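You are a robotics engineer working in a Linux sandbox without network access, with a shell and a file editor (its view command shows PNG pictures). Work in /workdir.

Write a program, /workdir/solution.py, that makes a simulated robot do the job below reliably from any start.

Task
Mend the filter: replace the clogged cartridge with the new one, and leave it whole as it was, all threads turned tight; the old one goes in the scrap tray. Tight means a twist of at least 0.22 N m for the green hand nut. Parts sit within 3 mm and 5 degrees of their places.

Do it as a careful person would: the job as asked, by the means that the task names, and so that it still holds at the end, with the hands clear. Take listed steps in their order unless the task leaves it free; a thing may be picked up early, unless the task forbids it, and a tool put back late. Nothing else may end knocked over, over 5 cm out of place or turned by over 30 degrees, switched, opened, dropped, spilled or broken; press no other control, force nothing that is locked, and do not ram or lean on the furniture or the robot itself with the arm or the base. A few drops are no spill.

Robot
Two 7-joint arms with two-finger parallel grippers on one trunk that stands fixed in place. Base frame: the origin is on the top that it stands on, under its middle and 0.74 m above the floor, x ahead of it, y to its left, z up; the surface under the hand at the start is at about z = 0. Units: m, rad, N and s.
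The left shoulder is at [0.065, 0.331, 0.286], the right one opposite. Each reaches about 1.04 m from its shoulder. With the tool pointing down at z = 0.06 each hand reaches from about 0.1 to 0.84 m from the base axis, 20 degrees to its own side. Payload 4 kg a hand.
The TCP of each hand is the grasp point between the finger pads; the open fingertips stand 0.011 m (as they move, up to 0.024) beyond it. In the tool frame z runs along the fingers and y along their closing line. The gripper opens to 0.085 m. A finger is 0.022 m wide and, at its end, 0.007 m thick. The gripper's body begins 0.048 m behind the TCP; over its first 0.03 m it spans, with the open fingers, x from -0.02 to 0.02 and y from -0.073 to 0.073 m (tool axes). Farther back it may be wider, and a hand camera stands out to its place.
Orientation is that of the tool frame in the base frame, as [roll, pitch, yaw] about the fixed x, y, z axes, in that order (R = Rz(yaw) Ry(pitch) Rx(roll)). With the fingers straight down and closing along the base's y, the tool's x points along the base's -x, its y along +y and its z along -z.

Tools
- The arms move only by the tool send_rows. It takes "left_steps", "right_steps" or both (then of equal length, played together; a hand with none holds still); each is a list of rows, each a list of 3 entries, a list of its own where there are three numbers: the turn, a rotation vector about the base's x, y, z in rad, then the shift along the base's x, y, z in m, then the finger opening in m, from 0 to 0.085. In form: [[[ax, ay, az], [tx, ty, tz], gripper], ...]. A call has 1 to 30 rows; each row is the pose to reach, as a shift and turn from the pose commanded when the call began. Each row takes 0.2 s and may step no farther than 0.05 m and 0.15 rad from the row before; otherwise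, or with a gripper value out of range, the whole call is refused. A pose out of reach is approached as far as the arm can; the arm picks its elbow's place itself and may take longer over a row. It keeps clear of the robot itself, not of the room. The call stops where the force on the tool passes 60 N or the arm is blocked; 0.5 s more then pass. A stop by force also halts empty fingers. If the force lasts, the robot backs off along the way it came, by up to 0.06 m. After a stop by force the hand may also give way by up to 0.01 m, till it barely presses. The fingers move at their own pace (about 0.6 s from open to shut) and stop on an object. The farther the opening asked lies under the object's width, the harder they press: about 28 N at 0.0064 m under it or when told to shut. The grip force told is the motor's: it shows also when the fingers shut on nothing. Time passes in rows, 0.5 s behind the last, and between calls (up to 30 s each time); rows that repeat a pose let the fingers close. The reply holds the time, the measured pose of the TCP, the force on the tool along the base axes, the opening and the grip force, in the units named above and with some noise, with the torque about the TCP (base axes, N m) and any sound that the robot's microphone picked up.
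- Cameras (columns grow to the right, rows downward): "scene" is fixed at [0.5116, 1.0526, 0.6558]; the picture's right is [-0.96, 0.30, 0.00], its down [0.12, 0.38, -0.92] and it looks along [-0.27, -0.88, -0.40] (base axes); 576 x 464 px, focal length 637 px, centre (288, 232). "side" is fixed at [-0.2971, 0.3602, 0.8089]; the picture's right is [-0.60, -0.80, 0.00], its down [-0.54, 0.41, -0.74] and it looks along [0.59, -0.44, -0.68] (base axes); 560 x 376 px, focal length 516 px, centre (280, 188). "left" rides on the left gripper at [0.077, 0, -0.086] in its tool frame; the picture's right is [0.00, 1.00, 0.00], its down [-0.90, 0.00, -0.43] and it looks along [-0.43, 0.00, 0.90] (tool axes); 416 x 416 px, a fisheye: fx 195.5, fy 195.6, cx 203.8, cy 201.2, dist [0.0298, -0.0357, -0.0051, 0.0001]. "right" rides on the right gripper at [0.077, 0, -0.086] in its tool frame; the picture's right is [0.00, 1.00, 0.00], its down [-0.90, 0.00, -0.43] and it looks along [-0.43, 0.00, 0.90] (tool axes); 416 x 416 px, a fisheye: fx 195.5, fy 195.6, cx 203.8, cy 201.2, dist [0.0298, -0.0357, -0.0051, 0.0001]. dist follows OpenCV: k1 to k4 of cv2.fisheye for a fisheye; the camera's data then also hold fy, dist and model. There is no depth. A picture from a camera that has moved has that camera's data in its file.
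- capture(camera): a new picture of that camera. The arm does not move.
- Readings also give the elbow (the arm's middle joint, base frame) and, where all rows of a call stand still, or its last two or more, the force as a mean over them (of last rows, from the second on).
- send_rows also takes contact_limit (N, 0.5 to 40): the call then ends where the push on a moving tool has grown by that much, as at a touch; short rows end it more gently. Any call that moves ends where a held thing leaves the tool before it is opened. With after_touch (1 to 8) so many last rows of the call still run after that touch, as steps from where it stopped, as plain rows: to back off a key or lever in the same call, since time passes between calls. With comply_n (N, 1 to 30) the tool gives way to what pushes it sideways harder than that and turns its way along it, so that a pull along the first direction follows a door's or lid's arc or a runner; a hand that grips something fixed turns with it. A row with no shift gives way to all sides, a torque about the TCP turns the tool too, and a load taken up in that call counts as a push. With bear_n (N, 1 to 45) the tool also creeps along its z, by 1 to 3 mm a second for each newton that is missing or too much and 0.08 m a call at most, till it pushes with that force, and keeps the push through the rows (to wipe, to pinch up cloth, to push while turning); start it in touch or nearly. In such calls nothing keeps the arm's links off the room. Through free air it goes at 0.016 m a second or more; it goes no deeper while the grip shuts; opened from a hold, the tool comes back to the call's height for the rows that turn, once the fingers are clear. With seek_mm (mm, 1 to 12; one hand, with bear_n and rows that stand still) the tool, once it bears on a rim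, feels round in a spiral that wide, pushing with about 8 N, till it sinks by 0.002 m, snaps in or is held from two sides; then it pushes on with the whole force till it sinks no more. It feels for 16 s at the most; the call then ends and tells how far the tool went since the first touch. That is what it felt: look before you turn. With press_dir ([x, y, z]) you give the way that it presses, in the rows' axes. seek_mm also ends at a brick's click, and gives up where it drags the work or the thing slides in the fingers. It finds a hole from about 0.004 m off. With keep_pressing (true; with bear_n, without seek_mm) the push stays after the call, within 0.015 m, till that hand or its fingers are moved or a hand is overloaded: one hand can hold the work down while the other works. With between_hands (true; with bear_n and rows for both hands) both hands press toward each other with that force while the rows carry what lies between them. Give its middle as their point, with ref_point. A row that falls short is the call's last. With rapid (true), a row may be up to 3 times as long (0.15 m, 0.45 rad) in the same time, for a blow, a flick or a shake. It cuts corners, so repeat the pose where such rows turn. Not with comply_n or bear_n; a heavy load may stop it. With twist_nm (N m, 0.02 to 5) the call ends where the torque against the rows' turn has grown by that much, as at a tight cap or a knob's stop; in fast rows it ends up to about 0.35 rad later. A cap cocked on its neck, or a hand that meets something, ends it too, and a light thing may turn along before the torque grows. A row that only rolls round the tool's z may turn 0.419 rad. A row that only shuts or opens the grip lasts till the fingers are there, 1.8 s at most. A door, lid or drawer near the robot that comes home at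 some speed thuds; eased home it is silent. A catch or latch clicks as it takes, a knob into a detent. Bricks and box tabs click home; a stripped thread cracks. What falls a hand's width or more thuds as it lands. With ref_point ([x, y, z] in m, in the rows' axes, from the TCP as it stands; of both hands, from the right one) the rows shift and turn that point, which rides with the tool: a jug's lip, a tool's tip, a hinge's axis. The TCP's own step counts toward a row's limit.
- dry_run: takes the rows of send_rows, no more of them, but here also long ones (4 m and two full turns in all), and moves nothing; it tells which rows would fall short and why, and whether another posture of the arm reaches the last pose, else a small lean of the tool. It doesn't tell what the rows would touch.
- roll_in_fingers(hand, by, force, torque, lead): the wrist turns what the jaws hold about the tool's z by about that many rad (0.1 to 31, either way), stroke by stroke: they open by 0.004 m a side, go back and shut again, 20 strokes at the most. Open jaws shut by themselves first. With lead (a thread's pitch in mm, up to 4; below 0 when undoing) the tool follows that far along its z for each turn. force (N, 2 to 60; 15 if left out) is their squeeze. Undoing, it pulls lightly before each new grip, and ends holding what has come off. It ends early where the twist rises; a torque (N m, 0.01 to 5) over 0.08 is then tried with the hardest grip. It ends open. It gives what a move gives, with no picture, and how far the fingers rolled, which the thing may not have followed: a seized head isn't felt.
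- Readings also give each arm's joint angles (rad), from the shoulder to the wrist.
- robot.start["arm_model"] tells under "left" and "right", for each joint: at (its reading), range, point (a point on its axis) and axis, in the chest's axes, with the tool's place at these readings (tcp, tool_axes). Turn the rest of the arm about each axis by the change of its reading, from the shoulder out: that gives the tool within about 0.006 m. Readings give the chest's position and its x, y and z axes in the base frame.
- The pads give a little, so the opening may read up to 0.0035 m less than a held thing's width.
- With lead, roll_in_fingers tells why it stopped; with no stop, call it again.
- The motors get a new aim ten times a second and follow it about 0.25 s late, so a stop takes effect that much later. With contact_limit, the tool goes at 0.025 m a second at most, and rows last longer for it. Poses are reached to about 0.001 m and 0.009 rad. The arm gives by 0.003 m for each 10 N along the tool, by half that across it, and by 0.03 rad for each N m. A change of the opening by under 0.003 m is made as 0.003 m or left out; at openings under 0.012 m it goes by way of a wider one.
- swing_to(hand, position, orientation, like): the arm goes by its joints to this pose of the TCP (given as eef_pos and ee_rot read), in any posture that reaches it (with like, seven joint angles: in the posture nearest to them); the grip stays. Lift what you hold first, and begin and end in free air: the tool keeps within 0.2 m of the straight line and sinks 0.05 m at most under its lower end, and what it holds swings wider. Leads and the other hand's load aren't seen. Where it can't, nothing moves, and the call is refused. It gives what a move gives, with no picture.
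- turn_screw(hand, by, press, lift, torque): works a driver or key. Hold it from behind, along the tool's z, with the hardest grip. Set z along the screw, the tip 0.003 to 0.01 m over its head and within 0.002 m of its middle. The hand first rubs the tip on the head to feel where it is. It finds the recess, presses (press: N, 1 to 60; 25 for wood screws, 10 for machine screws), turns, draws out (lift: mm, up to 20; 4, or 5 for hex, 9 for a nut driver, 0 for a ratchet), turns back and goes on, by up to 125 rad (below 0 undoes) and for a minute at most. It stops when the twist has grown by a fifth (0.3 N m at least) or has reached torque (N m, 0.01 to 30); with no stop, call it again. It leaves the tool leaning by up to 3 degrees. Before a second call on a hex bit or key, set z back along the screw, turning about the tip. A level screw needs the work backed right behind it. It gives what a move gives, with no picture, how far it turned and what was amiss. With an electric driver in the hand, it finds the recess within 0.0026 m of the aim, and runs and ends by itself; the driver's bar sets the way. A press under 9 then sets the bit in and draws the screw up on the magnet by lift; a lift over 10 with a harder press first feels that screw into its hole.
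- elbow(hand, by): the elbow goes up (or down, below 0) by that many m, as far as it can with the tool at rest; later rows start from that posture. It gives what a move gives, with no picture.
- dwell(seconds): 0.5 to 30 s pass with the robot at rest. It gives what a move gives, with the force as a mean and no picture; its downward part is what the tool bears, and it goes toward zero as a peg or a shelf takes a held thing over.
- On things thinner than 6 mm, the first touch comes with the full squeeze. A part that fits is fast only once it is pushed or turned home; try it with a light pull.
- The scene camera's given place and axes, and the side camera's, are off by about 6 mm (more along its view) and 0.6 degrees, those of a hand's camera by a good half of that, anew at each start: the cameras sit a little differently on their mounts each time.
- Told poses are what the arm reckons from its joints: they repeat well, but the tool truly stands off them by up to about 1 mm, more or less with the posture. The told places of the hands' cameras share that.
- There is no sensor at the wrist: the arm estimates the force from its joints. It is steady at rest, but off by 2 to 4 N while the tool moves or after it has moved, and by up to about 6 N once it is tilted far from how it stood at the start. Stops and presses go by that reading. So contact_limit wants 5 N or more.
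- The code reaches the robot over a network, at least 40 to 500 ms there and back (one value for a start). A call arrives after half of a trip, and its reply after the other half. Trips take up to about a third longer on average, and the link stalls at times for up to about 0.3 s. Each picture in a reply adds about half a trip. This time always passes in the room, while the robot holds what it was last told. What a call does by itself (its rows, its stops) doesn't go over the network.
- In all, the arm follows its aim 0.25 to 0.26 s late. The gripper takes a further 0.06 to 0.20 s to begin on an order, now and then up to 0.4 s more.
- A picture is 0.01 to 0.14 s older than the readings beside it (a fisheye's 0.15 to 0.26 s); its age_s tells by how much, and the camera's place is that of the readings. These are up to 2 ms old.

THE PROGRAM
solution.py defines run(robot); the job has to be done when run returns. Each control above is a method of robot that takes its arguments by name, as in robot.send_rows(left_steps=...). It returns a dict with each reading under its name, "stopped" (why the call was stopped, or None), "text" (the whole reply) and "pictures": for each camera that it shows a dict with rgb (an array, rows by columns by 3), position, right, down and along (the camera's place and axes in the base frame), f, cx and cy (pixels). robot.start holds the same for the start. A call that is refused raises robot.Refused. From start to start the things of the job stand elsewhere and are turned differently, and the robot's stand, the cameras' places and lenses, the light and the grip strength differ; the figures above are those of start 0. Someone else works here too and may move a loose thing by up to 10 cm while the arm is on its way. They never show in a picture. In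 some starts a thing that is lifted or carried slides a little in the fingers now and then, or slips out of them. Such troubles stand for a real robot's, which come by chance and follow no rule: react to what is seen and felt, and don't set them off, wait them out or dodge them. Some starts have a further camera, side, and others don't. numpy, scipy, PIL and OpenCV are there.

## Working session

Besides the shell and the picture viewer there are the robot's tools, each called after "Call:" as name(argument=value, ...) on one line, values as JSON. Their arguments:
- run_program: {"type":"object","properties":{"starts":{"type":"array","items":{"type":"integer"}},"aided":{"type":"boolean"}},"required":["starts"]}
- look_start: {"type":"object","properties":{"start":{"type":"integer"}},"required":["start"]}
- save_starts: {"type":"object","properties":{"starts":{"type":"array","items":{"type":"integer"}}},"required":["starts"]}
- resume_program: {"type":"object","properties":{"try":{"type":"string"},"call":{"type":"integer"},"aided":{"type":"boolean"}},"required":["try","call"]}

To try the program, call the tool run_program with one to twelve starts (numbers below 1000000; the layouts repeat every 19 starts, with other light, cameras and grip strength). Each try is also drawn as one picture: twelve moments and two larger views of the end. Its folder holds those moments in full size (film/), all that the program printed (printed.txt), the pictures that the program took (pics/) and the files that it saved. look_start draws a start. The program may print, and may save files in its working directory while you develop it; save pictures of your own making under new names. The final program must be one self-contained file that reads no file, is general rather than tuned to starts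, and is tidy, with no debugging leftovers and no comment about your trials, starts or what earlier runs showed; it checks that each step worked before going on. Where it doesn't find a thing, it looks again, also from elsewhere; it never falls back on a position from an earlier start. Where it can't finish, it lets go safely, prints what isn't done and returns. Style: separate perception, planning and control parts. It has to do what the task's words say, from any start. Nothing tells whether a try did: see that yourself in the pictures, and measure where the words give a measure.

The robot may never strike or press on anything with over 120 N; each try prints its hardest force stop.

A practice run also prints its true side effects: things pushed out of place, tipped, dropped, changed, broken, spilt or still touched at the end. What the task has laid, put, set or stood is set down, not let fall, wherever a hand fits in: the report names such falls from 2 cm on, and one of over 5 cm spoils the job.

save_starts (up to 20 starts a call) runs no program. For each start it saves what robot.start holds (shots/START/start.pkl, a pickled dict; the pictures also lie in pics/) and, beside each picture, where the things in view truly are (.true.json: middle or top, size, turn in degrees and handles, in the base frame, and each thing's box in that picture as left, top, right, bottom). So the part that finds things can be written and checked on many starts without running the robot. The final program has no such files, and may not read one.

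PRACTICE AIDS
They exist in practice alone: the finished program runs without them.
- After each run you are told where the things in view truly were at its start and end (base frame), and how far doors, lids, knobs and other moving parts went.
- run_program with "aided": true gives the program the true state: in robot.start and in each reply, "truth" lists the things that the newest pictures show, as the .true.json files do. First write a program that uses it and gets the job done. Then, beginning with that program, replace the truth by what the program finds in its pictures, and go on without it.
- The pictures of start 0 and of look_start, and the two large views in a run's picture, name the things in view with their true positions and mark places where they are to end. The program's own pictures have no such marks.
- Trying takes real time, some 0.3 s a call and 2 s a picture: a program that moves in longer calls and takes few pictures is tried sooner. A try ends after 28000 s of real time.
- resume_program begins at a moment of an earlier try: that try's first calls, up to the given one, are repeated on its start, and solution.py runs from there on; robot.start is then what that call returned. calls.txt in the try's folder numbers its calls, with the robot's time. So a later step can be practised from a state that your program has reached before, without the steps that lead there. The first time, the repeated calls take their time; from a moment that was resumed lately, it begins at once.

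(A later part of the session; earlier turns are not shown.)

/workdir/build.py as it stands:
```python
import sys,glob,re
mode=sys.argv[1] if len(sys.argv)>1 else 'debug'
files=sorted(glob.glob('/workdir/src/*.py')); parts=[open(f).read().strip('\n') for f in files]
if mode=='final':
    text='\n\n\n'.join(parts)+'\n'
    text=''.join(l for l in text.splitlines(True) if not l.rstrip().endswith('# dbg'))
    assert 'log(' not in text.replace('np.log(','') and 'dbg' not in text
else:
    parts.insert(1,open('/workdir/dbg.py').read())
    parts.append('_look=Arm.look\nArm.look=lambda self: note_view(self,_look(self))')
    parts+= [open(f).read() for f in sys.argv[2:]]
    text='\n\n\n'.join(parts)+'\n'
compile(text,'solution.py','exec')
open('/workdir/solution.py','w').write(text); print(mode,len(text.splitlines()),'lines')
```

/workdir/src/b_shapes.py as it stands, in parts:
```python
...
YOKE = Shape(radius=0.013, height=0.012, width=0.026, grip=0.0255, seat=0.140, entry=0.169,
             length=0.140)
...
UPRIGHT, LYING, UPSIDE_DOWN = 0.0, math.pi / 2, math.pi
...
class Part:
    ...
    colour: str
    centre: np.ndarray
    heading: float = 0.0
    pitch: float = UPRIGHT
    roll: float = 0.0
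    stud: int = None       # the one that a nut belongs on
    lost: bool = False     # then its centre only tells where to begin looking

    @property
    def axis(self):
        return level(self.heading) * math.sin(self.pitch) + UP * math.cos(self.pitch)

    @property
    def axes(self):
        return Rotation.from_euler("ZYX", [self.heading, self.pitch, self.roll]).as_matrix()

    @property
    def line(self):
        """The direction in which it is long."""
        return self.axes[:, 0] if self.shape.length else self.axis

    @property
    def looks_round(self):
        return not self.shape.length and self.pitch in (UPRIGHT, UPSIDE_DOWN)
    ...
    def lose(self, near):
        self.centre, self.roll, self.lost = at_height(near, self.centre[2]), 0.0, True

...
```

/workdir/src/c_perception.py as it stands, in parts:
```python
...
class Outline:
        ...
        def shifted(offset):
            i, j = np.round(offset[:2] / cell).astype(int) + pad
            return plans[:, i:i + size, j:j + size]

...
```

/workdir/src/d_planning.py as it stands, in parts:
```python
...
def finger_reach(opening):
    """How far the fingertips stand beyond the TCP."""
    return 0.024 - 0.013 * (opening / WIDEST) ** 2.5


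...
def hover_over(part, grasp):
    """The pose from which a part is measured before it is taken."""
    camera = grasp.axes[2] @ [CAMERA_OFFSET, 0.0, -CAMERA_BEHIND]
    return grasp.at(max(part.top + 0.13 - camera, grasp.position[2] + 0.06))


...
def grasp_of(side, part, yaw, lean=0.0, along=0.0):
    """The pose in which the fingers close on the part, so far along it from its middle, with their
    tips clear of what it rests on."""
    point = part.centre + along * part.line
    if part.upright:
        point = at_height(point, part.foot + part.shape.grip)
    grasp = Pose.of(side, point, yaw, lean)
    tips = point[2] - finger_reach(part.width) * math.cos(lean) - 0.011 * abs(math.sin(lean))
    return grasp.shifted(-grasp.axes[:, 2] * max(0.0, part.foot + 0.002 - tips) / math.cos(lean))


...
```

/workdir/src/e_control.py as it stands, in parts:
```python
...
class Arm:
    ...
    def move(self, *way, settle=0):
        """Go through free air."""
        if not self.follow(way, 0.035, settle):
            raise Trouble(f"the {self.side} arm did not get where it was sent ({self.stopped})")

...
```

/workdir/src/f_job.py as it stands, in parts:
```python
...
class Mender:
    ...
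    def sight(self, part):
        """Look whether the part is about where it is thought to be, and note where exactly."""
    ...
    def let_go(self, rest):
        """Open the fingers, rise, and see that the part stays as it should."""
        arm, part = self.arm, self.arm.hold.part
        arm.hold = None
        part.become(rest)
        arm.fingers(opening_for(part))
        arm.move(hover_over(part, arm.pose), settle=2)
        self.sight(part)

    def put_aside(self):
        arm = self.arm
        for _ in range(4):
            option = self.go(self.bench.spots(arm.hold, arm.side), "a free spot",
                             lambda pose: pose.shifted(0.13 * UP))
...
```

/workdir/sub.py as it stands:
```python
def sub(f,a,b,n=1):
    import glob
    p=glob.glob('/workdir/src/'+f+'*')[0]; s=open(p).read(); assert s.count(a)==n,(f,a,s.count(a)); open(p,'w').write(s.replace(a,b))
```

```bash
cd /workdir && cat src/c_perception.py
```

```text
# ---------------------------------------------------------------------------------------------
# Perception
# ---------------------------------------------------------------------------------------------

class View:
    """A picture of a hand camera, as channels that are high on things of one colour."""

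    def __init__(self, picture, mount):
        self.picture = picture
        self.set_mount(mount)
        rgb = picture["rgb"].astype(np.float32)
        plain = rgb[(rgb.mean(2) > 40) & (rgb.mean(2) < 220)]
        if len(plain):
            rgb /= np.median(plain / plain.mean(1, keepdims=True), axis=0)
        red, green, blue = rgb.transpose(2, 0, 1)
        grey = rgb.mean(2)
        self.channels = {
            "light": np.log(grey + 20),
            "pale": np.log(red + 60),
            "green": np.minimum(green - red, 2 * (green - blue)) / (grey + 30),
            "blue": np.minimum(blue - red, 4 * (blue - green) + 20) / (grey + 30),
            "red": (red - np.maximum(green, blue)) / (grey + 30),
            "brown": np.minimum(red - blue, 2 * (green - blue)) / (grey + 30),
        }

    def set_mount(self, mount):
        """Correct the camera's told place by a shift and a turn, both in its own axes."""
        axes = np.stack([self.picture[key] for key in ("right", "down", "along")], axis=1)
        self.eye = np.asarray(self.picture["position"], float) + axes @ mount[:3]
        self.axes = axes @ Rotation.from_rotvec(mount[3:]).as_matrix()

    def project(self, points):
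        lens = self.picture
        x, y, z = np.moveaxis((points - self.eye) @ self.axes, -1, 0)
        off = np.hypot(x, y) + 1e-9
        angle = np.arctan2(off, z)
        bent = angle * np.polyval([*lens["dist"][::-1], 1.0], angle ** 2)
        scale = np.where(angle < 1.03, bent, 9.0) / off
        return np.stack([lens["cx"] + lens["f"] * scale * x, lens["cy"] + lens["fy"] * scale * y], -1)

    def sample(self, channel, points):
        """The channel where these points show; NaN outside the picture."""
        u, v = np.moveaxis(self.project(points), -1, 0)
        return ndimage.map_coordinates(self.channels[channel], [v, u], order=1, cval=np.nan)

    def clear_of_fingers(self, points):
        _, down, along = np.moveaxis((points - self.eye) @ self.axes, -1, 0)
        return down < 0.12 * along

    def pixel_at(self, point):
        return np.linalg.norm(point - self.eye) / self.picture["f"]


@dataclass
class Outline:
    """A level contour across which a channel falls, along the normals. With a depth, it is the
    top of a prism whose sides have the same colour."""
    points: np.ndarray
    normals: np.ndarray
    channel: str
    depth: float = 0.0

    def turned(self, angle):
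        turn = Rotation.from_rotvec(UP * angle).as_matrix()
        return replace(self, points=self.points @ turn.T, normals=self.normals @ turn.T)

    def __add__(self, other):
        return replace(self, points=np.r_[self.points, other.points],
                       normals=np.r_[self.normals, other.normals])


def circle(radius, channel, count=36, hole=False, depth=0.0):
    normals = np.array([level(a) for a in np.linspace(0, 2 * math.pi, count, endpoint=False)])
    return Outline(radius * normals, -normals if hole else normals, channel, depth)


def rectangle(length, width, channel, depth=0.0):
    points, normals = [], []
    for turn, (ahead, across, count) in enumerate([(length, width, 6), (width, length, 10)] * 2):
        normal, side = level(turn * math.pi / 2), level((turn + 1) * math.pi / 2)
        for step in np.linspace(-1, 1, count) * (across / 2 - 0.006):
            points.append(normal * ahead / 2 + side * step)
            normals.append(normal)
    return Outline(np.array(points), np.array(normals), channel, depth)


def grid_about(centre, count, cell):
    steps = np.arange(-count, count + 1) * cell
    x, y = np.meshgrid(steps, steps, indexing="ij")
    return np.stack([x, y, 0 * x], -1) + centre


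def match(views, outline, centre, half, band, headings=(0.0,), least=0.45):
    """Where, within half of the centre and at its height, the views show the outline to within
    the band: a list of (share of the outline that shows, place, heading), best first."""
    cell = band / 2.5
    count = math.ceil(half / cell)
    pad = math.ceil((np.linalg.norm(outline.points, axis=1).max() + band) / cell) + 1
    size = 2 * count + 1
    shares = np.zeros((len(views), len(headings), size, size), np.float32)
    for view, share in zip(views, shares):
        plans = np.array([view.sample(outline.channel, grid_about(centre - UP * drop, count + pad, cell))
                          for drop in {0.0, outline.depth}])

        def shifted(offset):
            i, j = np.round(offset[:2] / cell).astype(int) + pad
            return plans[:, i:i + size, j:j + size]

        for heading, total in zip(headings, share):
            turned = outline.turned(heading)
            for point, normal in zip(turned.points, turned.normals):
                fall = np.nan_to_num(shifted(point - band * normal) - shifted(point + band * normal))
                total += np.clip(fall.max(0) / 0.2, -1, 1) / len(turned.points)
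    shares = np.sort(shares, axis=0)[-2:].mean(0)
    shares = ndimage.gaussian_filter(shares, (0, 1, 1), mode="nearest")
    best, grid = shares.max(0), grid_about(centre, count, cell)
    tops = (best == ndimage.maximum_filter(best, 2 * round(0.015 / cell) + 1)) & (best > least)
    found = [(float(best[i, j]), grid[i, j], headings[shares[:, i, j].argmax()])
             for i, j in np.argwhere(tops)]
    return sorted(found, key=lambda entry: -entry[0])


def find_edges(view, channel, points, normals, span):
    """How far along each normal, within the span, the channel falls most steeply, in pixels; and
    how sharp that edge is, from 0 to 1."""
    pixel = view.pixel_at(points.mean(0))
    offsets = np.linspace(-span, span, 41)
    profiles = view.sample(channel, points[:, None] + offsets[:, None] * normals[:, None])
    falls = np.nan_to_num(-ndimage.gaussian_filter1d(profiles, 14 * pixel / span, axis=1, order=1, mode="nearest"))
    steepest = falls.max(1)
    weights = np.clip(falls - 0.6 * steepest[:, None], 0, None) + 1e-12
    return weights @ offsets / weights.sum(1) / pixel, np.clip(steepest * 500 * pixel / span, 0, 1)


def solve_edges(system, edges, sharpness, slack):
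    """Least squares that disregards edges which are off by much more than the slack.
    Gives the solution, and which edges bear it out."""
    trust = sharpness
    for _ in range(8):
        change = np.linalg.lstsq(system * trust[:, None], edges * trust, rcond=1e-9)[0]
        misfit = (edges - system @ change) / slack
        trust = sharpness / np.hypot(1, misfit)
    return change, (abs(misfit) < 1.75) & (sharpness > 0.5)


def fit_outline(view, outline, centre, heading, reach):
    """Slide the outline onto the picture's edges, to a fraction of a pixel.
    Gives its place and heading, or None where the edges don't bear it out."""
    centre, pixel, swell = centre.copy(), view.pixel_at(centre), 0.0
    for span in (reach, 0.6 * reach, 0.6 * reach):
        turned = outline.turned(heading)
        facing = np.sum(turned.normals * (view.eye - centre - turned.points), axis=1) > 0
        points = centre + turned.points + swell * turned.normals - np.outer(facing, UP * outline.depth)
        system = np.c_[turned.normals[:, :2], np.cross(turned.points, turned.normals)[:, 2], np.ones(len(points))]
        change, agreeing = solve_edges(system / pixel, *find_edges(view, outline.channel, points, turned.normals, span), 0.4)
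        centre[:2] += change[:2]
        heading, swell = heading + change[2], swell + change[3]
    log("      fit", outline.channel, "agree %.2f swell %.1f px %.2f" % (agreeing.mean(), swell * 1000, pixel * 1000))  # dbg
    return (centre, heading) if agreeing.mean() > 0.5 and abs(swell) < 0.001 + 0.8 * pixel else None


def drum(radius, low, high):
    ring = circle(radius, None, 24).points
    return np.r_[ring + low * UP, ring + high * UP]


def solids(part):
    """The convex solids that make up a part's look from above: their corners, their channel, and
    how many points of their edge to look at."""
    shape, half = part.shape, part.shape.height / 2
    if shape is YOKE:
        box = np.array(list(itertools.product((-1, 1), repeat=3))) * [shape.length / 2, shape.radius, half]
        found = [(box, part.colour, 48)]
    elif shape is NUT:
        metal = drum(CAP_RADIUS, half, half) if part.pitch < 0.9 else drum(BOSS_RADIUS, -half, BOSS_HEIGHT - half)
        found = [(drum(0.017, BOSS_HEIGHT - half, half), part.colour, 24), (metal, "pale", 20)]
    else:
        found = [(drum(shape.radius, -half, half), part.colour, 44)]
        found += [(drum(PIN_RADIUS, half, half + shape.pin), part.colour, 12)] * bool(shape.pin)
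    return [(part.centre + corners @ part.axes.T, channel, count) for corners, channel, count in found]


def silhouette(view, corners, count):
    """Evenly spaced points of a convex solid that lie on its edge in the view, and their normals."""
    rays = corners - view.eye
    sight = rays.mean(0)
    plane = null_space(sight[None])
    flat = rays @ plane / (rays @ sight)[:, None]
    hull = cv2.convexHull(flat.astype(np.float32), returnPoints=False)[:, 0]
    hull = np.r_[hull, hull[0]]
    sides = np.diff(flat[hull], axis=0)
    ends = np.r_[0, np.cumsum(np.linalg.norm(sides, axis=1))]
    index, share = np.divmod(np.interp((np.arange(count) + 0.5) / count * ends[-1], ends, range(len(ends))), 1)
    index = index.astype(int)
    points = corners[hull[index]] + share[:, None] * (corners[hull[index + 1]] - corners[hull[index]])
    normals = sides[index] @ [[0, -1], [1, 0]] @ plane.T
    return points, normals / np.linalg.norm(normals, axis=1, keepdims=True)


def fit_pose(views, part, propped=False):
    """Move a part till its silhouettes lie on the edges in the views; it keeps its height and tilt
    unless it may be propped on something. Gives the share of the silhouettes that then shows, and
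    the part."""
    free = np.array([True, True, propped, True, propped, propped and part.shape is YOKE, True])
    stiffness = np.diag(np.where(free, [1, 1, 30, 1, 4, 3, 3], 1e7))
    for span in (0.012, 0.009, 0.007, 0.005, 0.004, 0.004):
        system, edges, contrasts = [], [], []
        hinges = np.array([UP, level(part.heading + math.pi / 2), part.axes[:, 0]])
        for view, (corners, channel, count) in itertools.product(views, solids(part)):
            points, normals = silhouette(view, corners, count)
            pixel = view.pixel_at(part.centre)
            system.append(np.c_[normals, np.cross(points - part.centre, normals) @ hinges.T,
                                np.full(count, pixel)] / pixel)
            edges.append(find_edges(view, channel, points, normals, span))
            contrasts.append(view.sample(channel, points - 2 * pixel * normals)
                             - view.sample(channel, points + 2 * pixel * normals))
        change, agreeing = solve_edges(np.vstack([*system, stiffness]),
                                       *np.hstack([*edges, [np.zeros(len(free)), np.ones(len(free))]]), 0.6)
        change *= free
        part = replace(part, centre=part.centre + change[:3], heading=part.heading + change[3],
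                       pitch=part.pitch + change[4], roll=part.roll + change[5])
    showing = agreeing[:-len(free)] * np.clip(np.nan_to_num(np.concatenate(contrasts)) / 0.2, 0, 1)
    return np.mean(np.sort(showing.reshape(len(views), -1).mean(1))[-2:]), part


def top_outline(part):
    """The outline by which the top of an upright part is measured."""
    shape = part.shape
    if shape is NUT:
        return circle(CAP_RADIUS, "pale")
    if shape is YOKE:
        return rectangle(shape.length, 2 * shape.radius, "blue", depth=shape.height)
    if shape is BELL:
        return circle(shape.radius, "light", 48)
    return circle(BORE_RADIUS, "light", hole=True)


def colour_agrees(view, part):
    """Tell the two cartridges apart, and an upright nut from any other pale spot."""
    ring = part.centre + circle(0.0115, part.colour).points @ part.axes.T
    if part.shape is NUT and part.pitch == UPRIGHT:
        return np.mean(view.sample("green", ring + UP * part.half_height) > 0.03) > 0.6
    if part.shape is CARTRIDGE:
        body = ring + np.linspace(-0.02, 0.04, 5)[:, None, None] * part.axis
        return (np.median(view.sample("brown", body)) > 0.11) == (part.colour == "brown")
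    return True


def lobe_heading(view, nut):
    """The direction of one of a nut's six lobes."""
    ring = circle(NUT.radius, "green", 72)
    green = np.nan_to_num(view.sample("green", nut.centre + 0.01 * UP + ring.points))
    return np.angle(green @ (ring.normals[:, 0] + 1j * ring.normals[:, 1]) ** 6) / 6


def measure(view, part, half=0.015):
    """The part as this view shows it, close to how it is thought to rest, or None."""
    if not part.upright:
        share, seen = fit_pose([view], part)
        log("      pose %.2f" % share)  # dbg
        return seen if share > 0.5 else None
    outline = top_outline(part)
    headings = [part.heading + turn for turn in ((-0.2, -0.1, 0, 0.1, 0.2) if part.shape.length else (0,))]
    top = part.centre + UP * part.half_height
    for share, place, heading in match([view], outline, top, half, 0.0035, headings)[:2]:
        log("      match", part.name, round(share, 2), (place * 1000).round(1))  # dbg
        fitted = fit_outline(view, outline, place, heading, 0.004)
        if fitted:
            seen = part.resting(at_height(fitted[0], part.foot), fitted[1])
            if part.shape is NUT:
                seen.heading = lobe_heading(view, seen)
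            if colour_agrees(view, seen):
                return seen
    return None


def find_studs(view):
    """The tops of two nuts that stand on a blue yoke, or None."""
    knob = circle(NUT.radius, "green", 24)
    knobs = [place for _, place, _ in match([view], knob, at_height(view.eye, NUT_TOP - 0.008), 0.3, 0.007)]
    for first, second in itertools.combinations(knobs, 2):
        line = at_height(first, NUT.seat) + np.linspace(0.25, 0.75, 15)[:, None] * (second - first)
        if abs(apart(first, second) - STUD_SPACING) < 0.015 and np.mean(view.sample("blue", line) > 0.15) > 0.3:
            return np.array(sorted([at_height(first, NUT_TOP), at_height(second, NUT_TOP)], key=lambda p: p[1]))
    return None


def calibrate(views, studs):
    """From views of both nuts, find how the camera sits on the hand and where the studs are.
    Gives (mount, studs), or None where the views don't agree."""
    sightings = []
    for view, (index, stud) in itertools.product(views, enumerate(studs)):
        nut = measure(view, Part("nut", NUT, "green", stud - UP * NUT.height / 2), 0.016)
        if nut:
            sightings.append((view, index, view.project(at_height(nut.centre, NUT_TOP))))
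    if len(sightings) < 8:
        return None

    def places(values):
        return np.c_[values[6:].reshape(2, 2), [NUT_TOP, NUT_TOP]]

    def misfits(values):
        for view in views:
            view.set_mount(values[:6])
        tops = places(values)
        pixels = np.concatenate([view.project(tops[index]) - pixel for view, index, pixel in sightings])
        return np.r_[pixels / 0.4, values[:3] / 0.006, values[3:6] / 0.01,
                     (apart(*tops) - STUD_SPACING) / 0.0003]

    best = least_squares(misfits, np.r_[np.zeros(6), studs[:, :2].ravel()], x_scale=0.001, loss="soft_l1").x
    return (best[:6], places(best)) if np.median(abs(misfits(best))) < 1.0 else None


def find_tray(views, near, half):
    outline = rectangle(TRAY_SIDE, TRAY_SIDE, "red", depth=TRAY_RIM)
    found = match(views, outline, at_height(near, TRAY_RIM), half, 0.012, np.radians(range(0, 90, 6)), 0.5)
    return Tray(at_height(found[0][1], 0.0), found[0][2]) if found else None


class TableMap:
    """The bench seen from above, in cells.
    foreign: how far each cell lies inside a large bright thing, or inside what no view shows.
    room: how far each cell lies inside the bare table that reaches in between the arms, abreast of the filter."""

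    CELL = 0.005

    def __init__(self, views, centre):
        self.grid = grid_about(at_height(centre, 0.0), 130, self.CELL)
        distance = np.linalg.norm(self.grid - at_height(centre, 0.0), axis=-1)
        plans = np.array([np.where(view.clear_of_fingers(self.grid), view.sample("light", self.grid), np.nan)
                          for view in views])
        plans -= np.nanpercentile(plans[:, distance < 0.25], 25, axis=1)[:, None, None]
        shown = ~np.isnan(plans)
        bright = [self.large_hulls((plan > 0.85) & (distance > 0.11)) for plan in plans] & shown
        hidden = bright.sum(0) >= 0.55 * shown.sum(0)
        self.foreign = self.depth(hidden & (self.depth(self.depth(hidden) < 0.06) < 0.1))

        ahead, aside = (self.slope(plans, order) for order in ((1, 0), (0, 1)))
        crosswise = (ahead > 0.02) & (ahead > 3 * aside)
        brinks = ndimage.uniform_filter1d(crosswise.astype(float), round(0.5 / self.CELL), axis=1) > 0.4
        steep = (np.hypot(ahead, aside) > 0.04) | brinks
        edges, _ = ndimage.label(steep | hidden, np.ones((3, 3)))
        room = self.depth((edges == 0) | (np.bincount(edges.ravel())[edges] < 20))
        patches, _ = ndimage.label(room > 0.02)
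        abreast = (abs(self.grid[..., 0] - centre[0]) < 0.13) & (abs(self.grid[..., 1]) < 0.33)
        near = np.isin(patches, patches[abreast & (patches > 0)])
        self.room = np.where(self.depth(~near) < 0.02, room, 0.0)

    def is_inside(self, point):
        """Whether the bare table is seen to reach farther than the point, every way."""
        return all(self.extent(way) > point @ way for way in (level(turn * math.pi / 2) for turn in range(4)))

    def extent(self, direction):
        """How far the bare table is seen to reach in this direction."""
        return np.max(self.grid[self.room > 0] @ direction, initial=-1.0)

    @staticmethod
    def slope(plans, order):
        slopes = [abs(ndimage.gaussian_filter(plan, 1.0, order, truncate=2)) for plan in plans]
        return np.ma.median(np.ma.masked_invalid(slopes), axis=0).filled(1.0)

    def depth(self, mask):
        return ndimage.distance_transform_edt(mask) * self.CELL

    def large_hulls(self, mask):
        hulls = np.zeros(mask.shape, np.uint8)
        for blob in cv2.findContours(mask.astype(np.uint8), cv2.RETR_EXTERNAL, cv2.CHAIN_APPROX_SIMPLE)[0]:
            if cv2.contourArea(blob) * self.CELL ** 2 > 0.004:
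                cv2.fillConvexPoly(hulls, cv2.convexHull(blob), 1)
        return hulls > 0

    def rule_out(self, place, radius):
        self.room = np.clip(np.linalg.norm(self.grid - at_height(place, 0.0), axis=-1) - radius, 0.0, self.room)

    def room_at(self, points):
        cells = np.round((points[..., :2] - self.grid[0, 0, :2]) / self.CELL).astype(int)
        return self.room[tuple(np.moveaxis(np.clip(cells, 0, len(self.room) - 1), -1, 0))]


def guesses(views, part, pitch, near, half):
    """Where the views suggest that the part rests with this pitch, with its foot as high as the
    point that it is near: a list of (share of its outline that shows, part), best first."""
    shape, headings, band = part.shape, np.radians(range(0, 180, 6)), 0.005
    if shape is YOKE:
        outline, height, band = top_outline(part), shape.height, 0.007
    elif pitch == UPRIGHT:
        outline, height, headings = circle(shape.radius, part.colour, 54), shape.height, (0.0,)
        if shape is CARTRIDGE:
            outline += top_outline(part)
    elif shape is NUT:
        outline, height = rectangle(shape.height - BOSS_HEIGHT, 2 * shape.radius, part.colour), shape.radius
    else:
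        outline, height, band = rectangle(shape.height, 2 * shape.radius, part.colour), shape.radius, 0.007
    return [(share, part.resting(at_height(place, near[2]), heading, pitch))
            for share, place, heading in match(views, outline, near + height * UP, half, band, headings, 0.55)]


def recognise(views, guess):
    """How the part rests about the guessed place, as two close views show it, or None."""
    shape, foot = guess.shape, at_height(guess.centre, guess.foot)
    if guess.looks_round and shape is not NUT:
        first, second = (measure(view, guess) for view in views)
        return first if first and second and apart(first.centre, second.centre) < 0.005 else None
    if shape is NUT:
        rests = [guess.resting(foot, 0.0, pitch) for pitch in (UPRIGHT, UPSIDE_DOWN)]
        rests += [guess.resting(foot, turn * math.pi / 4, LYING) for turn in range(8)]
    else:
        rests = [guess.resting(foot + shift * guess.line, guess.heading + turn, guess.pitch)
                 for shift in (0.0, 0.012, -0.012) for turn in ((0.0, math.pi) if shape.pin else (0.0,))]
    fits = [fit_pose(views, rest) for rest in rests]
    if max(share for share, _ in fits) < 0.85:
        props = [(0.005, 0.0), (0.03, 0.0)] + [(0.02, 0.45), (0.02, -0.45)] * (shape is not NUT)
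        for rest, (lift, tilt), roll in itertools.product(rests, props, (0.0, 1.1, -1.1) if shape is YOKE else (0.0,)):
            start = replace(rest, centre=rest.centre + lift * UP, pitch=rest.pitch + tilt, roll=roll)
            share, part = fit_pose(views, start, True)
            if guess.foot - 0.01 < part.foot < guess.foot + 0.05:
                fits.append((share - 0.1 - 0.03 * abs(part.roll), part.straightened()))
    share, part = max(fits, key=lambda fit: fit[0])
    log("      recognise %.2f" % share, part_text(part))  # dbg
    if part.upright:
        part = measure(views[0], part) or part
    return part if share > 0.55 and colour_agrees(views[0], part) else None
```

```bash
cd /workdir && cat > /tmp/e1.py <<'EOF'
from sub import sub
sub('b', '''    @property
    def width(self):
        return self.shape.height if self.roll else self.shape.width
''', '''    @property
    def propped(self):
        return self.pitch not in (UPRIGHT, LYING, UPSIDE_DOWN)

    @property
    def width(self):
        return self.shape.height if self.roll else self.shape.width
''')
sub('f', '''        arm.move(hover_over(part, arm.pose), settle=2)
        self.sight(part)

    def put_aside''', '''        arm.move(hover_over(part, arm.pose), settle=2)
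        if part.propped:
            part.lose(part.centre)
        else:
            self.sight(part)

    def put_aside''')
sub('d', '''    tips = point[2] - finger_reach(part.width) * math.cos(lean) - 0.011 * abs(math.sin(lean))
    return grasp.shifted(-grasp.axes[:, 2] * max(0.0, part.foot + 0.002 - tips) / math.cos(lean))
''', '''    floor = point[2] - replace(part, pitch=UPRIGHT).half_height if part.propped and part.shape is YOKE else part.foot
    tips = point[2] - finger_reach(part.width) * math.cos(lean) - 0.011 * abs(math.sin(lean))
    return grasp.shifted(-grasp.axes[:, 2] * max(0.0, floor + 0.002 - tips) / math.cos(lean))
''')
EOF
python /tmp/e1.py 2>&1 || PYTHONPATH=. python /tmp/e1.py; python build.py debug; cat dbg.py; cat lg.sh; ls runs | tail -5
```

```text
debug 1684 lines
import pickle as _pickle, time as _time
_LOG = open('log.txt', 'w', buffering=1); _T0 = _time.time(); _STATE = {'clock': 0, 'truth': {}, 'n': 0, 'reply': None}
np.set_printoptions(precision=4, suppress=True, linewidth=200)
def log(*a): print('%6.1f' % _STATE['clock'], *a, file=_LOG)
def pose_text(p): return '%s yaw %.0f lean %.0f' % ((p.position * 1000).round(1), math.degrees(p.yaw), math.degrees(p.lean))
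def part_text(p): return '%s %s h %.1f p %.0f' % (p.name, (p.centre * 1000).round(1), math.degrees(p.heading), math.degrees(p.pitch)) + (' r %.0f' % math.degrees(p.roll) if p.roll else '')
def note_reply(arm, reply):
    _STATE['clock'] = reply.get('clock', 0); _STATE['reply'] = reply
    k = arm.side; text = reply.get('text', '')
    i = text.lower().find('sound'); snd = text[i:i + 90].replace('\n', ' ') if i >= 0 else ''
    print('%6.1f' % _STATE['clock'], '        .', k, pose_text(arm.pose), 'gap %.1f' % (arm.gap * 1000), 'gf', reply.get(k + '_gripper_force'), 'F', reply.get(k + '_ft_force'), 'tw %.3f' % arm.twist,
          'elb', arm.elbow.round(2), 'q7', reply[k + '_joint angles'][6], arm.stopped or '', snd, file=_LOG)
    for t in reply.get('truth', []) or []:
        if 'centre' not in t or t['name'] in ('filter leaflet',): continue
        row = (t['name'], tuple(t['centre']), t.get('tilt'), round(t.get('yaw', 0) / 3))
        if row not in _STATE['truth']:
            _STATE['truth'][row] = 1; print('%6.1f' % _STATE['clock'], '        T', t['name'], t['centre'], 'yaw', t.get('yaw'), 'tilt', t.get('tilt'), file=_LOG)
def note_view(arm, view):
    _STATE['n'] += 1; log('        pic', _STATE['n'])
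    with open('views.pkl', 'ab') as f: _pickle.dump(dict(n=_STATE['n'], side=arm.side, picture=view.picture, mount=arm.mount, position=arm.position, axes=arm.axes, gap=arm.gap, truth=_STATE['reply'].get('truth'), clock=_STATE['clock']), f)
    return view
#!/bin/bash
# lg.sh folder [from] [to] [all]
awk -v a=${2:-0} -v b=${3:-99999} '$1>=a && $1<=b' runs/$1/log.txt | if [ -z "$4" ]; then grep -v -E '  \. (left|right)|  pic |  match |  fit |undo rise|do up|    T '; else cat; fi | sed -E "s/stopped in row ([0-9]+) \((left|right) hand\): the force on the tool changed.*/TOUCH/; s/np.float64//g; s/array//g" | cut -c1-${W:-190}
017_start96
017_start97
017_start98
017_start99
018_start45
```

Call:
run_program(starts=[107,108,109,110,111,112,113,114,115,116,117,118])

```text
start 107: the program ran to its end; ended at 971 s after 501 calls; force stops 0; side effects: none; picture: runs/019_start107/film.png
truly, at the start (base frame, m): new cartridge middle [0.133, 0.182, 0.048], turned 174.0 degrees; filter bell middle [0.139, 0.02, 0.101], turned -90.0 degrees; clamp yoke middle [0.139, 0.02, 0.146], turned -90.0 degrees; green hand nut middle [0.139, 0.076, 0.165], turned -90.0 degrees; green hand nut middle [0.139, -0.036, 0.165], turned -90.0 degrees; scrap tray top [0.034, -0.164, 0.004], turned 123.0 degrees; filter leaflet middle [0.393, 0.262, 0.133], turned -85.0 degrees
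truly, at the end (base frame, m): new cartridge middle [0.14, 0.02, 0.088], turned -95.0 degrees; filter bell middle [0.139, 0.019, 0.1], turned -105.0 degrees; clamp yoke middle [0.14, 0.02, 0.146], turned -90.0 degrees; green hand nut middle [0.139, 0.076, 0.165], turned 155.0 degrees; green hand nut middle [0.139, -0.036, 0.165], turned -140.0 degrees; clogged cartridge middle [0.033, -0.166, 0.052], turned 179.0 degrees; scrap tray top [0.034, -0.164, 0.004], turned 123.0 degrees
The filter is mended.

start 108: the program ran to its end; ended at 916 s after 508 calls; force stops 0; side effects: none; picture: runs/019_start108/film.png
truly, at the start (base frame, m): new cartridge middle [0.077, 0.153, 0.048], turned -16.0 degrees; filter bell middle [0.189, 0.07, 0.101], turned -90.0 degrees; clamp yoke middle [0.189, 0.07, 0.146], turned -90.0 degrees; green hand nut middle [0.189, 0.126, 0.165], turned -90.0 degrees; green hand nut middle [0.189, 0.014, 0.165], turned -90.0 degrees; scrap tray top [0.328, -0.13, 0.004], turned 94.0 degrees; filter leaflet middle [0.422, 0.21, 0.133], turned -100.0 degrees; scrap tray middle [0.328, -0.13, 0.018], turned -86.0 degrees
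truly, at the end (base frame, m): new cartridge middle [0.188, 0.07, 0.088], turned -1.0 degrees; filter bell middle [0.189, 0.07, 0.1], turned -75.0 degrees; clamp yoke middle [0.189, 0.071, 0.146], turned -90.0 degrees; green hand nut middle [0.189, 0.126, 0.165], turned -147.0 degrees; green hand nut middle [0.189, 0.014, 0.165], turned -131.0 degrees; clogged cartridge middle [0.333, -0.131, 0.052], turned -94.0 degrees; scrap tray top [0.328, -0.13, 0.004], turned 94.0 degrees
The filter is mended.

start 109: the program ran to its end; ended at 967 s after 524 calls; force stops 0; side effects: none; picture: runs/019_start109/film.png
truly, at the start (base frame, m): new cartridge middle [0.057, 0.237, 0.048], turned 146.0 degrees; filter bell middle [0.189, 0.07, 0.101], turned -90.0 degrees; clamp yoke middle [0.189, 0.07, 0.146], turned -90.0 degrees; green hand nut middle [0.189, 0.126, 0.165], turned -90.0 degrees; green hand nut middle [0.189, 0.014, 0.165], turned -90.0 degrees; scrap tray top [0.225, -0.172, 0.004], turned 82.0 degrees; filter leaflet middle [0.393, 0.228, 0.133], turned -71.0 degrees
truly, at the end (base frame, m): new cartridge middle [0.188, 0.07, 0.088], turned 147.0 degrees; filter bell middle [0.189, 0.07, 0.1], turned -121.0 degrees; clamp yoke middle [0.189, 0.071, 0.146], turned -90.0 degrees; green hand nut middle [0.189, 0.126, 0.165], turned 156.0 degrees; green hand nut middle [0.189, 0.014, 0.165], turned 160.0 degrees; clogged cartridge middle [0.227, -0.174, 0.052], turned -106.0 degrees; scrap tray top [0.225, -0.172, 0.004], turned 82.0 degrees
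The filter is mended.

start 110: the program ran to its end; ended at 2387 s after 1687 calls; force stops 0; side effects: none; picture: runs/019_start110/film.png
truly, at the start (base frame, m): new cartridge middle [0.218, 0.196, 0.048], turned -93.0 degrees; filter bell middle [0.189, -0.03, 0.101], turned -90.0 degrees; clamp yoke middle [0.189, -0.03, 0.146], turned -90.0 degrees; green hand nut middle [0.189, 0.026, 0.165], turned -90.0 degrees; green hand nut middle [0.189, -0.086, 0.165], turned -90.0 degrees; scrap tray top [0.294, -0.255, 0.004], turned 88.0 degrees; filter leaflet middle [0.437, 0.134, 0.133], turned -82.0 degrees; scrap tray middle [0.294, -0.255, 0.018], turned -92.0 degrees
truly, at the end (base frame, m): new cartridge middle [0.189, -0.03, 0.088], turned -115.0 degrees; filter bell middle [0.337, 0.098, 0.062], turned -129.0 degrees; clamp yoke middle [0.3, -0.081, 0.006], turned -90.0 degrees; green hand nut middle [0.16, -0.225, 0.013], turned 1.0 degrees; green hand nut middle [0.065, -0.184, 0.013], turned 0.0 degrees; clogged cartridge middle [0.295, -0.254, 0.052], turned -106.0 degrees; scrap tray top [0.294, -0.255, 0.004], turned 88.0 degrees
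truly, parts that move: mailer right inner wall turns from 90 (shut) to 0 (open) degrees: 0 at the start, 0 to 0 on the way, 0 at the end; mailer right wall top turns from 90 (shut) to 0 (open) degrees: 0 at the start, 0 to 0 on the way, 0 at the end; mailer right outer wall turns from 90 (shut) to 0 (open) degrees: -0 at the start, -0 to -0 on the way, -0 at the end; mailer right front ear turns from 90 (shut) to 0 (open) degrees: -0 at the start, -0 to -0 on the way, -0 at the end; mailer right back ear turns from 90 (shut) to 0 (open) degrees: 0 at the start, 0 to 0 on the way, 0 at the end; mailer right lid wing turns from 90 (shut) to 0 (open) degrees: 0 at the start, 0 to 0 on the way, 0 at the end; mailer back wall turns from 90 (shut) to 0 (open) degrees: -0 at the start, -0 to -0 on the way, -0 at the end; mailer lid turns from 90 (shut) to 0 (open) degrees: -0 at the start, -0 to -0 on the way, -0 at the end
Trouble: the bell slipped out of the fingers.
Trouble: the bell is not to be seen.
Trouble: the bell is not to be seen.
Trouble: the bell is not to be seen.
Trouble: the bell is not to be seen.
Trouble: the bell is not to be seen.
Not done: fit the bell; fit the yoke; screw on the right nut; screw on the left nut; check that the right nut is tight; check that the left nut is tight; check that the clogged cartridge is in the tray.

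start 111: the program ran to its end; ended at 988 s after 521 calls; force stops 0; side effects: none; picture: runs/019_start111/film.png
truly, at the start (base frame, m): new cartridge middle [0.039, 0.185, 0.048], turned 7.0 degrees; filter bell middle [0.189, 0.07, 0.101], turned -90.0 degrees; clamp yoke middle [0.189, 0.07, 0.146], turned -90.0 degrees; green hand nut middle [0.189, 0.126, 0.165], turned -90.0 degrees; green hand nut middle [0.189, 0.014, 0.165], turned -90.0 degrees; scrap tray top [0.128, -0.152, 0.004], turned 71.0 degrees; filter leaflet middle [0.485, 0.19, 0.133], turned -102.0 degrees; scrap tray middle [0.128, -0.152, 0.018], turned -109.0 degrees
truly, at the end (base frame, m): new cartridge middle [0.188, 0.07, 0.088], turned -68.0 degrees; filter bell middle [0.188, 0.07, 0.1], turned -90.0 degrees; clamp yoke middle [0.189, 0.071, 0.146], turned -90.0 degrees; green hand nut middle [0.189, 0.126, 0.165], turned 58.0 degrees; green hand nut middle [0.189, 0.014, 0.165], turned -136.0 degrees; clogged cartridge middle [0.126, -0.151, 0.052], turned -90.0 degrees; scrap tray top [0.128, -0.152, 0.004], turned 71.0 degrees
truly, parts that move: mailer right inner wall turns from 90 (shut) to 0 (open) degrees: 0 at the start, 0 to 0 on the way, 0 at the end; mailer right lid wing turns from 90 (shut) to 0 (open) degrees: 0 at the start, 0 to 0 on the way, 0 at the end; mailer right wall top turns from 90 (shut) to 0 (open) degrees: 0 at the start, 0 to 0 on the way, 0 at the end; mailer right back ear turns from 90 (shut) to 0 (open) degrees: 0 at the start, 0 to 0 on the way, 0 at the end
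The filter is mended.

start 112: the program ran to its end; ended at 922 s after 505 calls; force stops 0; side effects: none; picture: runs/019_start112/film.png
truly, at the start (base frame, m): new cartridge middle [0.135, -0.212, 0.048], turned 41.0 degrees; filter bell middle [0.111, -0.07, 0.101], turned 90.0 degrees; clamp yoke middle [0.111, -0.07, 0.146], turned 90.0 degrees; green hand nut middle [0.111, -0.126, 0.165], turned 90.0 degrees; green hand nut middle [0.111, -0.014, 0.165], turned 90.0 degrees; scrap tray top [0.199, 0.096, 0.004], turned -115.0 degrees; label middle [0.155, -0.575, 0.075], turned 90.0 degrees
truly, at the end (base frame, m): new cartridge middle [0.11, -0.07, 0.088], turned -4.0 degrees; filter bell middle [0.111, -0.07, 0.1], turned 75.0 degrees; clamp yoke middle [0.111, -0.07, 0.146], turned 90.0 degrees; green hand nut middle [0.111, -0.126, 0.165], turned 5.0 degrees; green hand nut middle [0.111, -0.014, 0.165], turned 24.0 degrees; clogged cartridge middle [0.196, 0.098, 0.052], turned 90.0 degrees; scrap tray top [0.199, 0.096, 0.004], turned -115.0 degrees
The filter is mended.

start 113: the program ran to its end; ended at 923 s after 527 calls; force stops 0; side effects: none; picture: runs/019_start113/film.png
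truly, at the start (base frame, m): new cartridge middle [0.156, 0.149, 0.048], turned 70.0 degrees; filter bell middle [0.189, -0.03, 0.101], turned -90.0 degrees; clamp yoke middle [0.189, -0.03, 0.146], turned -90.0 degrees; green hand nut middle [0.189, 0.026, 0.165], turned -90.0 degrees; green hand nut middle [0.189, -0.086, 0.165], turned -90.0 degrees; scrap tray top [0.335, -0.237, 0.004], turned 93.0 degrees; filter leaflet middle [0.431, 0.127, 0.133], turned -93.0 degrees; scrap tray middle [0.335, -0.237, 0.018], turned -87.0 degrees
truly, at the end (base frame, m): new cartridge middle [0.188, -0.03, 0.088], turned 70.0 degrees; filter bell middle [0.189, -0.03, 0.1], turned -86.0 degrees; clamp yoke middle [0.189, -0.031, 0.146], turned -90.0 degrees; green hand nut middle [0.189, 0.026, 0.165], turned 168.0 degrees; green hand nut middle [0.189, -0.086, 0.165], turned 46.0 degrees; clogged cartridge middle [0.337, -0.236, 0.052], turned -91.0 degrees; scrap tray top [0.335, -0.237, 0.004], turned 93.0 degrees
Trouble: the left arm did not get where it was sent (None).
The filter is mended.

start 114: the program ran to its end; ended at 942 s after 500 calls; force stops 0; side effects: none; picture: runs/019_start114/film.png
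truly, at the start (base frame, m): new cartridge middle [0.27, 0.208, 0.048], turned 124.0 degrees; filter bell middle [0.189, 0.07, 0.101], turned -90.0 degrees; clamp yoke middle [0.189, 0.07, 0.146], turned -90.0 degrees; green hand nut middle [0.189, 0.126, 0.165], turned -90.0 degrees; green hand nut middle [0.189, 0.014, 0.165], turned -90.0 degrees; scrap tray top [0.178, -0.125, 0.004], turned 79.0 degrees; filter leaflet middle [0.483, 0.132, 0.133], turned -82.0 degrees; label middle [0.145, 0.575, 0.075], turned -90.0 degrees; label feeder middle [0.19, 0.575, 0.038], turned -90.0 degrees
truly, at the end (base frame, m): new cartridge middle [0.189, 0.07, 0.088], turned 110.0 degrees; filter bell middle [0.189, 0.069, 0.1], turned -106.0 degrees; clamp yoke middle [0.19, 0.069, 0.146], turned -90.0 degrees; green hand nut middle [0.189, 0.126, 0.165], turned 162.0 degrees; green hand nut middle [0.189, 0.014, 0.165], turned -135.0 degrees; clogged cartridge middle [0.18, -0.127, 0.052], turned -105.0 degrees; scrap tray top [0.178, -0.125, 0.004], turned 79.0 degrees
truly, parts that move: mailer right inner wall turns from 90 (shut) to 0 (open) degrees: 0 at the start, 0 to 0 on the way, 0 at the end; mailer right wall top turns from 90 (shut) to 0 (open) degrees: 0 at the start, 0 to 0 on the way, 0 at the end; mailer right lid wing turns from 90 (shut) to 0 (open) degrees: 0 at the start, 0 to 0 on the way, 0 at the end; mailer right back ear turns from 90 (shut) to 0 (open) degrees: 0 at the start, 0 to 0 on the way, 0 at the end; mailer right outer wall turns from 90 (shut) to 0 (open) degrees: -0 at the start, -0 to -0 on the way, -0 at the end
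The filter is mended.

start 115: the program ran to its end; ended at 893 s after 502 calls; force stops 0; side effects: none; picture: runs/019_start115/film.png
truly, at the start (base frame, m): new cartridge middle [0.27, 0.219, 0.048], turned 87.0 degrees; filter bell middle [0.189, 0.07, 0.101], turned -90.0 degrees; clamp yoke middle [0.189, 0.07, 0.146], turned -90.0 degrees; green hand nut middle [0.189, 0.126, 0.165], turned -90.0 degrees; green hand nut middle [0.189, 0.014, 0.165], turned -90.0 degrees; scrap tray top [0.133, -0.161, 0.004], turned 97.0 degrees; filter leaflet middle [0.462, 0.175, 0.133], turned -84.0 degrees; scrap tray middle [0.133, -0.161, 0.018], turned -83.0 degrees
truly, at the end (base frame, m): new cartridge middle [0.188, 0.07, 0.088], turned 87.0 degrees; filter bell middle [0.19, 0.07, 0.1], turned -120.0 degrees; clamp yoke middle [0.19, 0.071, 0.146], turned -90.0 degrees; green hand nut middle [0.189, 0.126, 0.165], turned -136.0 degrees; green hand nut middle [0.189, 0.014, 0.165], turned -146.0 degrees; clogged cartridge middle [0.131, -0.16, 0.052], turned -90.0 degrees; scrap tray top [0.133, -0.161, 0.004], turned 97.0 degrees
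The filter is mended.

start 116: the program ran to its end; ended at 992 s after 496 calls; force stops 0; side effects: none; picture: runs/019_start116/film.png
truly, at the start (base frame, m): new cartridge middle [0.228, 0.16, 0.048], turned -36.0 degrees; filter bell middle [0.139, 0.02, 0.101], turned -90.0 degrees; clamp yoke middle [0.139, 0.02, 0.146], turned -90.0 degrees; green hand nut middle [0.139, 0.076, 0.165], turned -90.0 degrees; green hand nut middle [0.139, -0.036, 0.165], turned -90.0 degrees; scrap tray top [0.269, -0.095, 0.004], turned 89.0 degrees; filter leaflet middle [0.428, 0.256, 0.133], turned -86.0 degrees; scrap tray middle [0.269, -0.095, 0.018], turned -91.0 degrees
truly, at the end (base frame, m): new cartridge middle [0.139, 0.021, 0.088], turned -52.0 degrees; filter bell middle [0.14, 0.021, 0.1], turned -74.0 degrees; clamp yoke middle [0.139, 0.021, 0.146], turned -90.0 degrees; green hand nut middle [0.139, 0.076, 0.165], turned 160.0 degrees; green hand nut middle [0.139, -0.036, 0.165], turned -135.0 degrees; clogged cartridge middle [0.267, -0.094, 0.052], turned -95.0 degrees; scrap tray top [0.269, -0.095, 0.004], turned 89.0 degrees
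The filter is mended.

start 117: the program ran to its end; ended at 942 s after 500 calls; force stops 0; side effects: none; picture: runs/019_start117/film.png
truly, at the start (base frame, m): new cartridge middle [0.284, 0.1, 0.048], turned 138.0 degrees; filter bell middle [0.189, -0.03, 0.101], turned -90.0 degrees; clamp yoke middle [0.189, -0.03, 0.146], turned -90.0 degrees; green hand nut middle [0.189, 0.026, 0.165], turned -90.0 degrees; green hand nut middle [0.189, -0.086, 0.165], turned -90.0 degrees; scrap tray top [0.34, -0.118, 0.004], turned 57.0 degrees; filter leaflet middle [0.472, 0.208, 0.133], turned -87.0 degrees; scrap tray middle [0.34, -0.118, 0.018], turned -123.0 degrees
truly, at the end (base frame, m): new cartridge middle [0.188, -0.03, 0.088], turned 122.0 degrees; filter bell middle [0.189, -0.03, 0.1], turned -104.0 degrees; clamp yoke middle [0.189, -0.03, 0.146], turned -91.0 degrees; green hand nut middle [0.189, 0.026, 0.165], turned 167.0 degrees; green hand nut middle [0.189, -0.086, 0.165], turned -133.0 degrees; clogged cartridge middle [0.343, -0.121, 0.052], turned -90.0 degrees; scrap tray top [0.34, -0.118, 0.004], turned 57.0 degrees
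truly, parts that move: mailer right inner wall turns from 90 (shut) to 0 (open) degrees: 0 at the start, 0 to 0 on the way, 0 at the end; mailer right wall top turns from 90 (shut) to 0 (open) degrees: 0 at the start, 0 to 0 on the way, 0 at the end; mailer right lid wing turns from 90 (shut) to 0 (open) degrees: 0 at the start, 0 to 0 on the way, 0 at the end; mailer right back ear turns from 90 (shut) to 0 (open) degrees: 0 at the start, 0 to 0 on the way, 0 at the end
The filter is mended.

start 118: the program ran to its end; ended at 932 s after 504 calls; force stops 0; side effects: none; picture: runs/019_start118/film.png
truly, at the start (base frame, m): new cartridge middle [0.089, 0.076, 0.048], turned 141.0 degrees; filter bell middle [0.189, 0.02, 0.101], turned -90.0 degrees; clamp yoke middle [0.189, 0.02, 0.146], turned -90.0 degrees; green hand nut middle [0.189, 0.076, 0.165], turned -90.0 degrees; green hand nut middle [0.189, -0.036, 0.165], turned -90.0 degrees; scrap tray top [0.203, -0.202, 0.004], turned 118.0 degrees; filter leaflet middle [0.421, 0.179, 0.133], turned -88.0 degrees; scrap tray middle [0.203, -0.202, 0.018], turned -62.0 degrees
truly, at the end (base frame, m): new cartridge middle [0.188, 0.02, 0.088], turned 21.0 degrees; filter bell middle [0.189, 0.02, 0.1], turned -71.0 degrees; clamp yoke middle [0.19, 0.019, 0.146], turned 90.0 degrees; green hand nut middle [0.189, 0.076, 0.165], turned -141.0 degrees; green hand nut middle [0.189, -0.036, 0.165], turned -137.0 degrees; clogged cartridge middle [0.199, -0.205, 0.052], turned -106.0 degrees; scrap tray top [0.203, -0.202, 0.004], turned 118.0 degrees
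The filter is mended.
```

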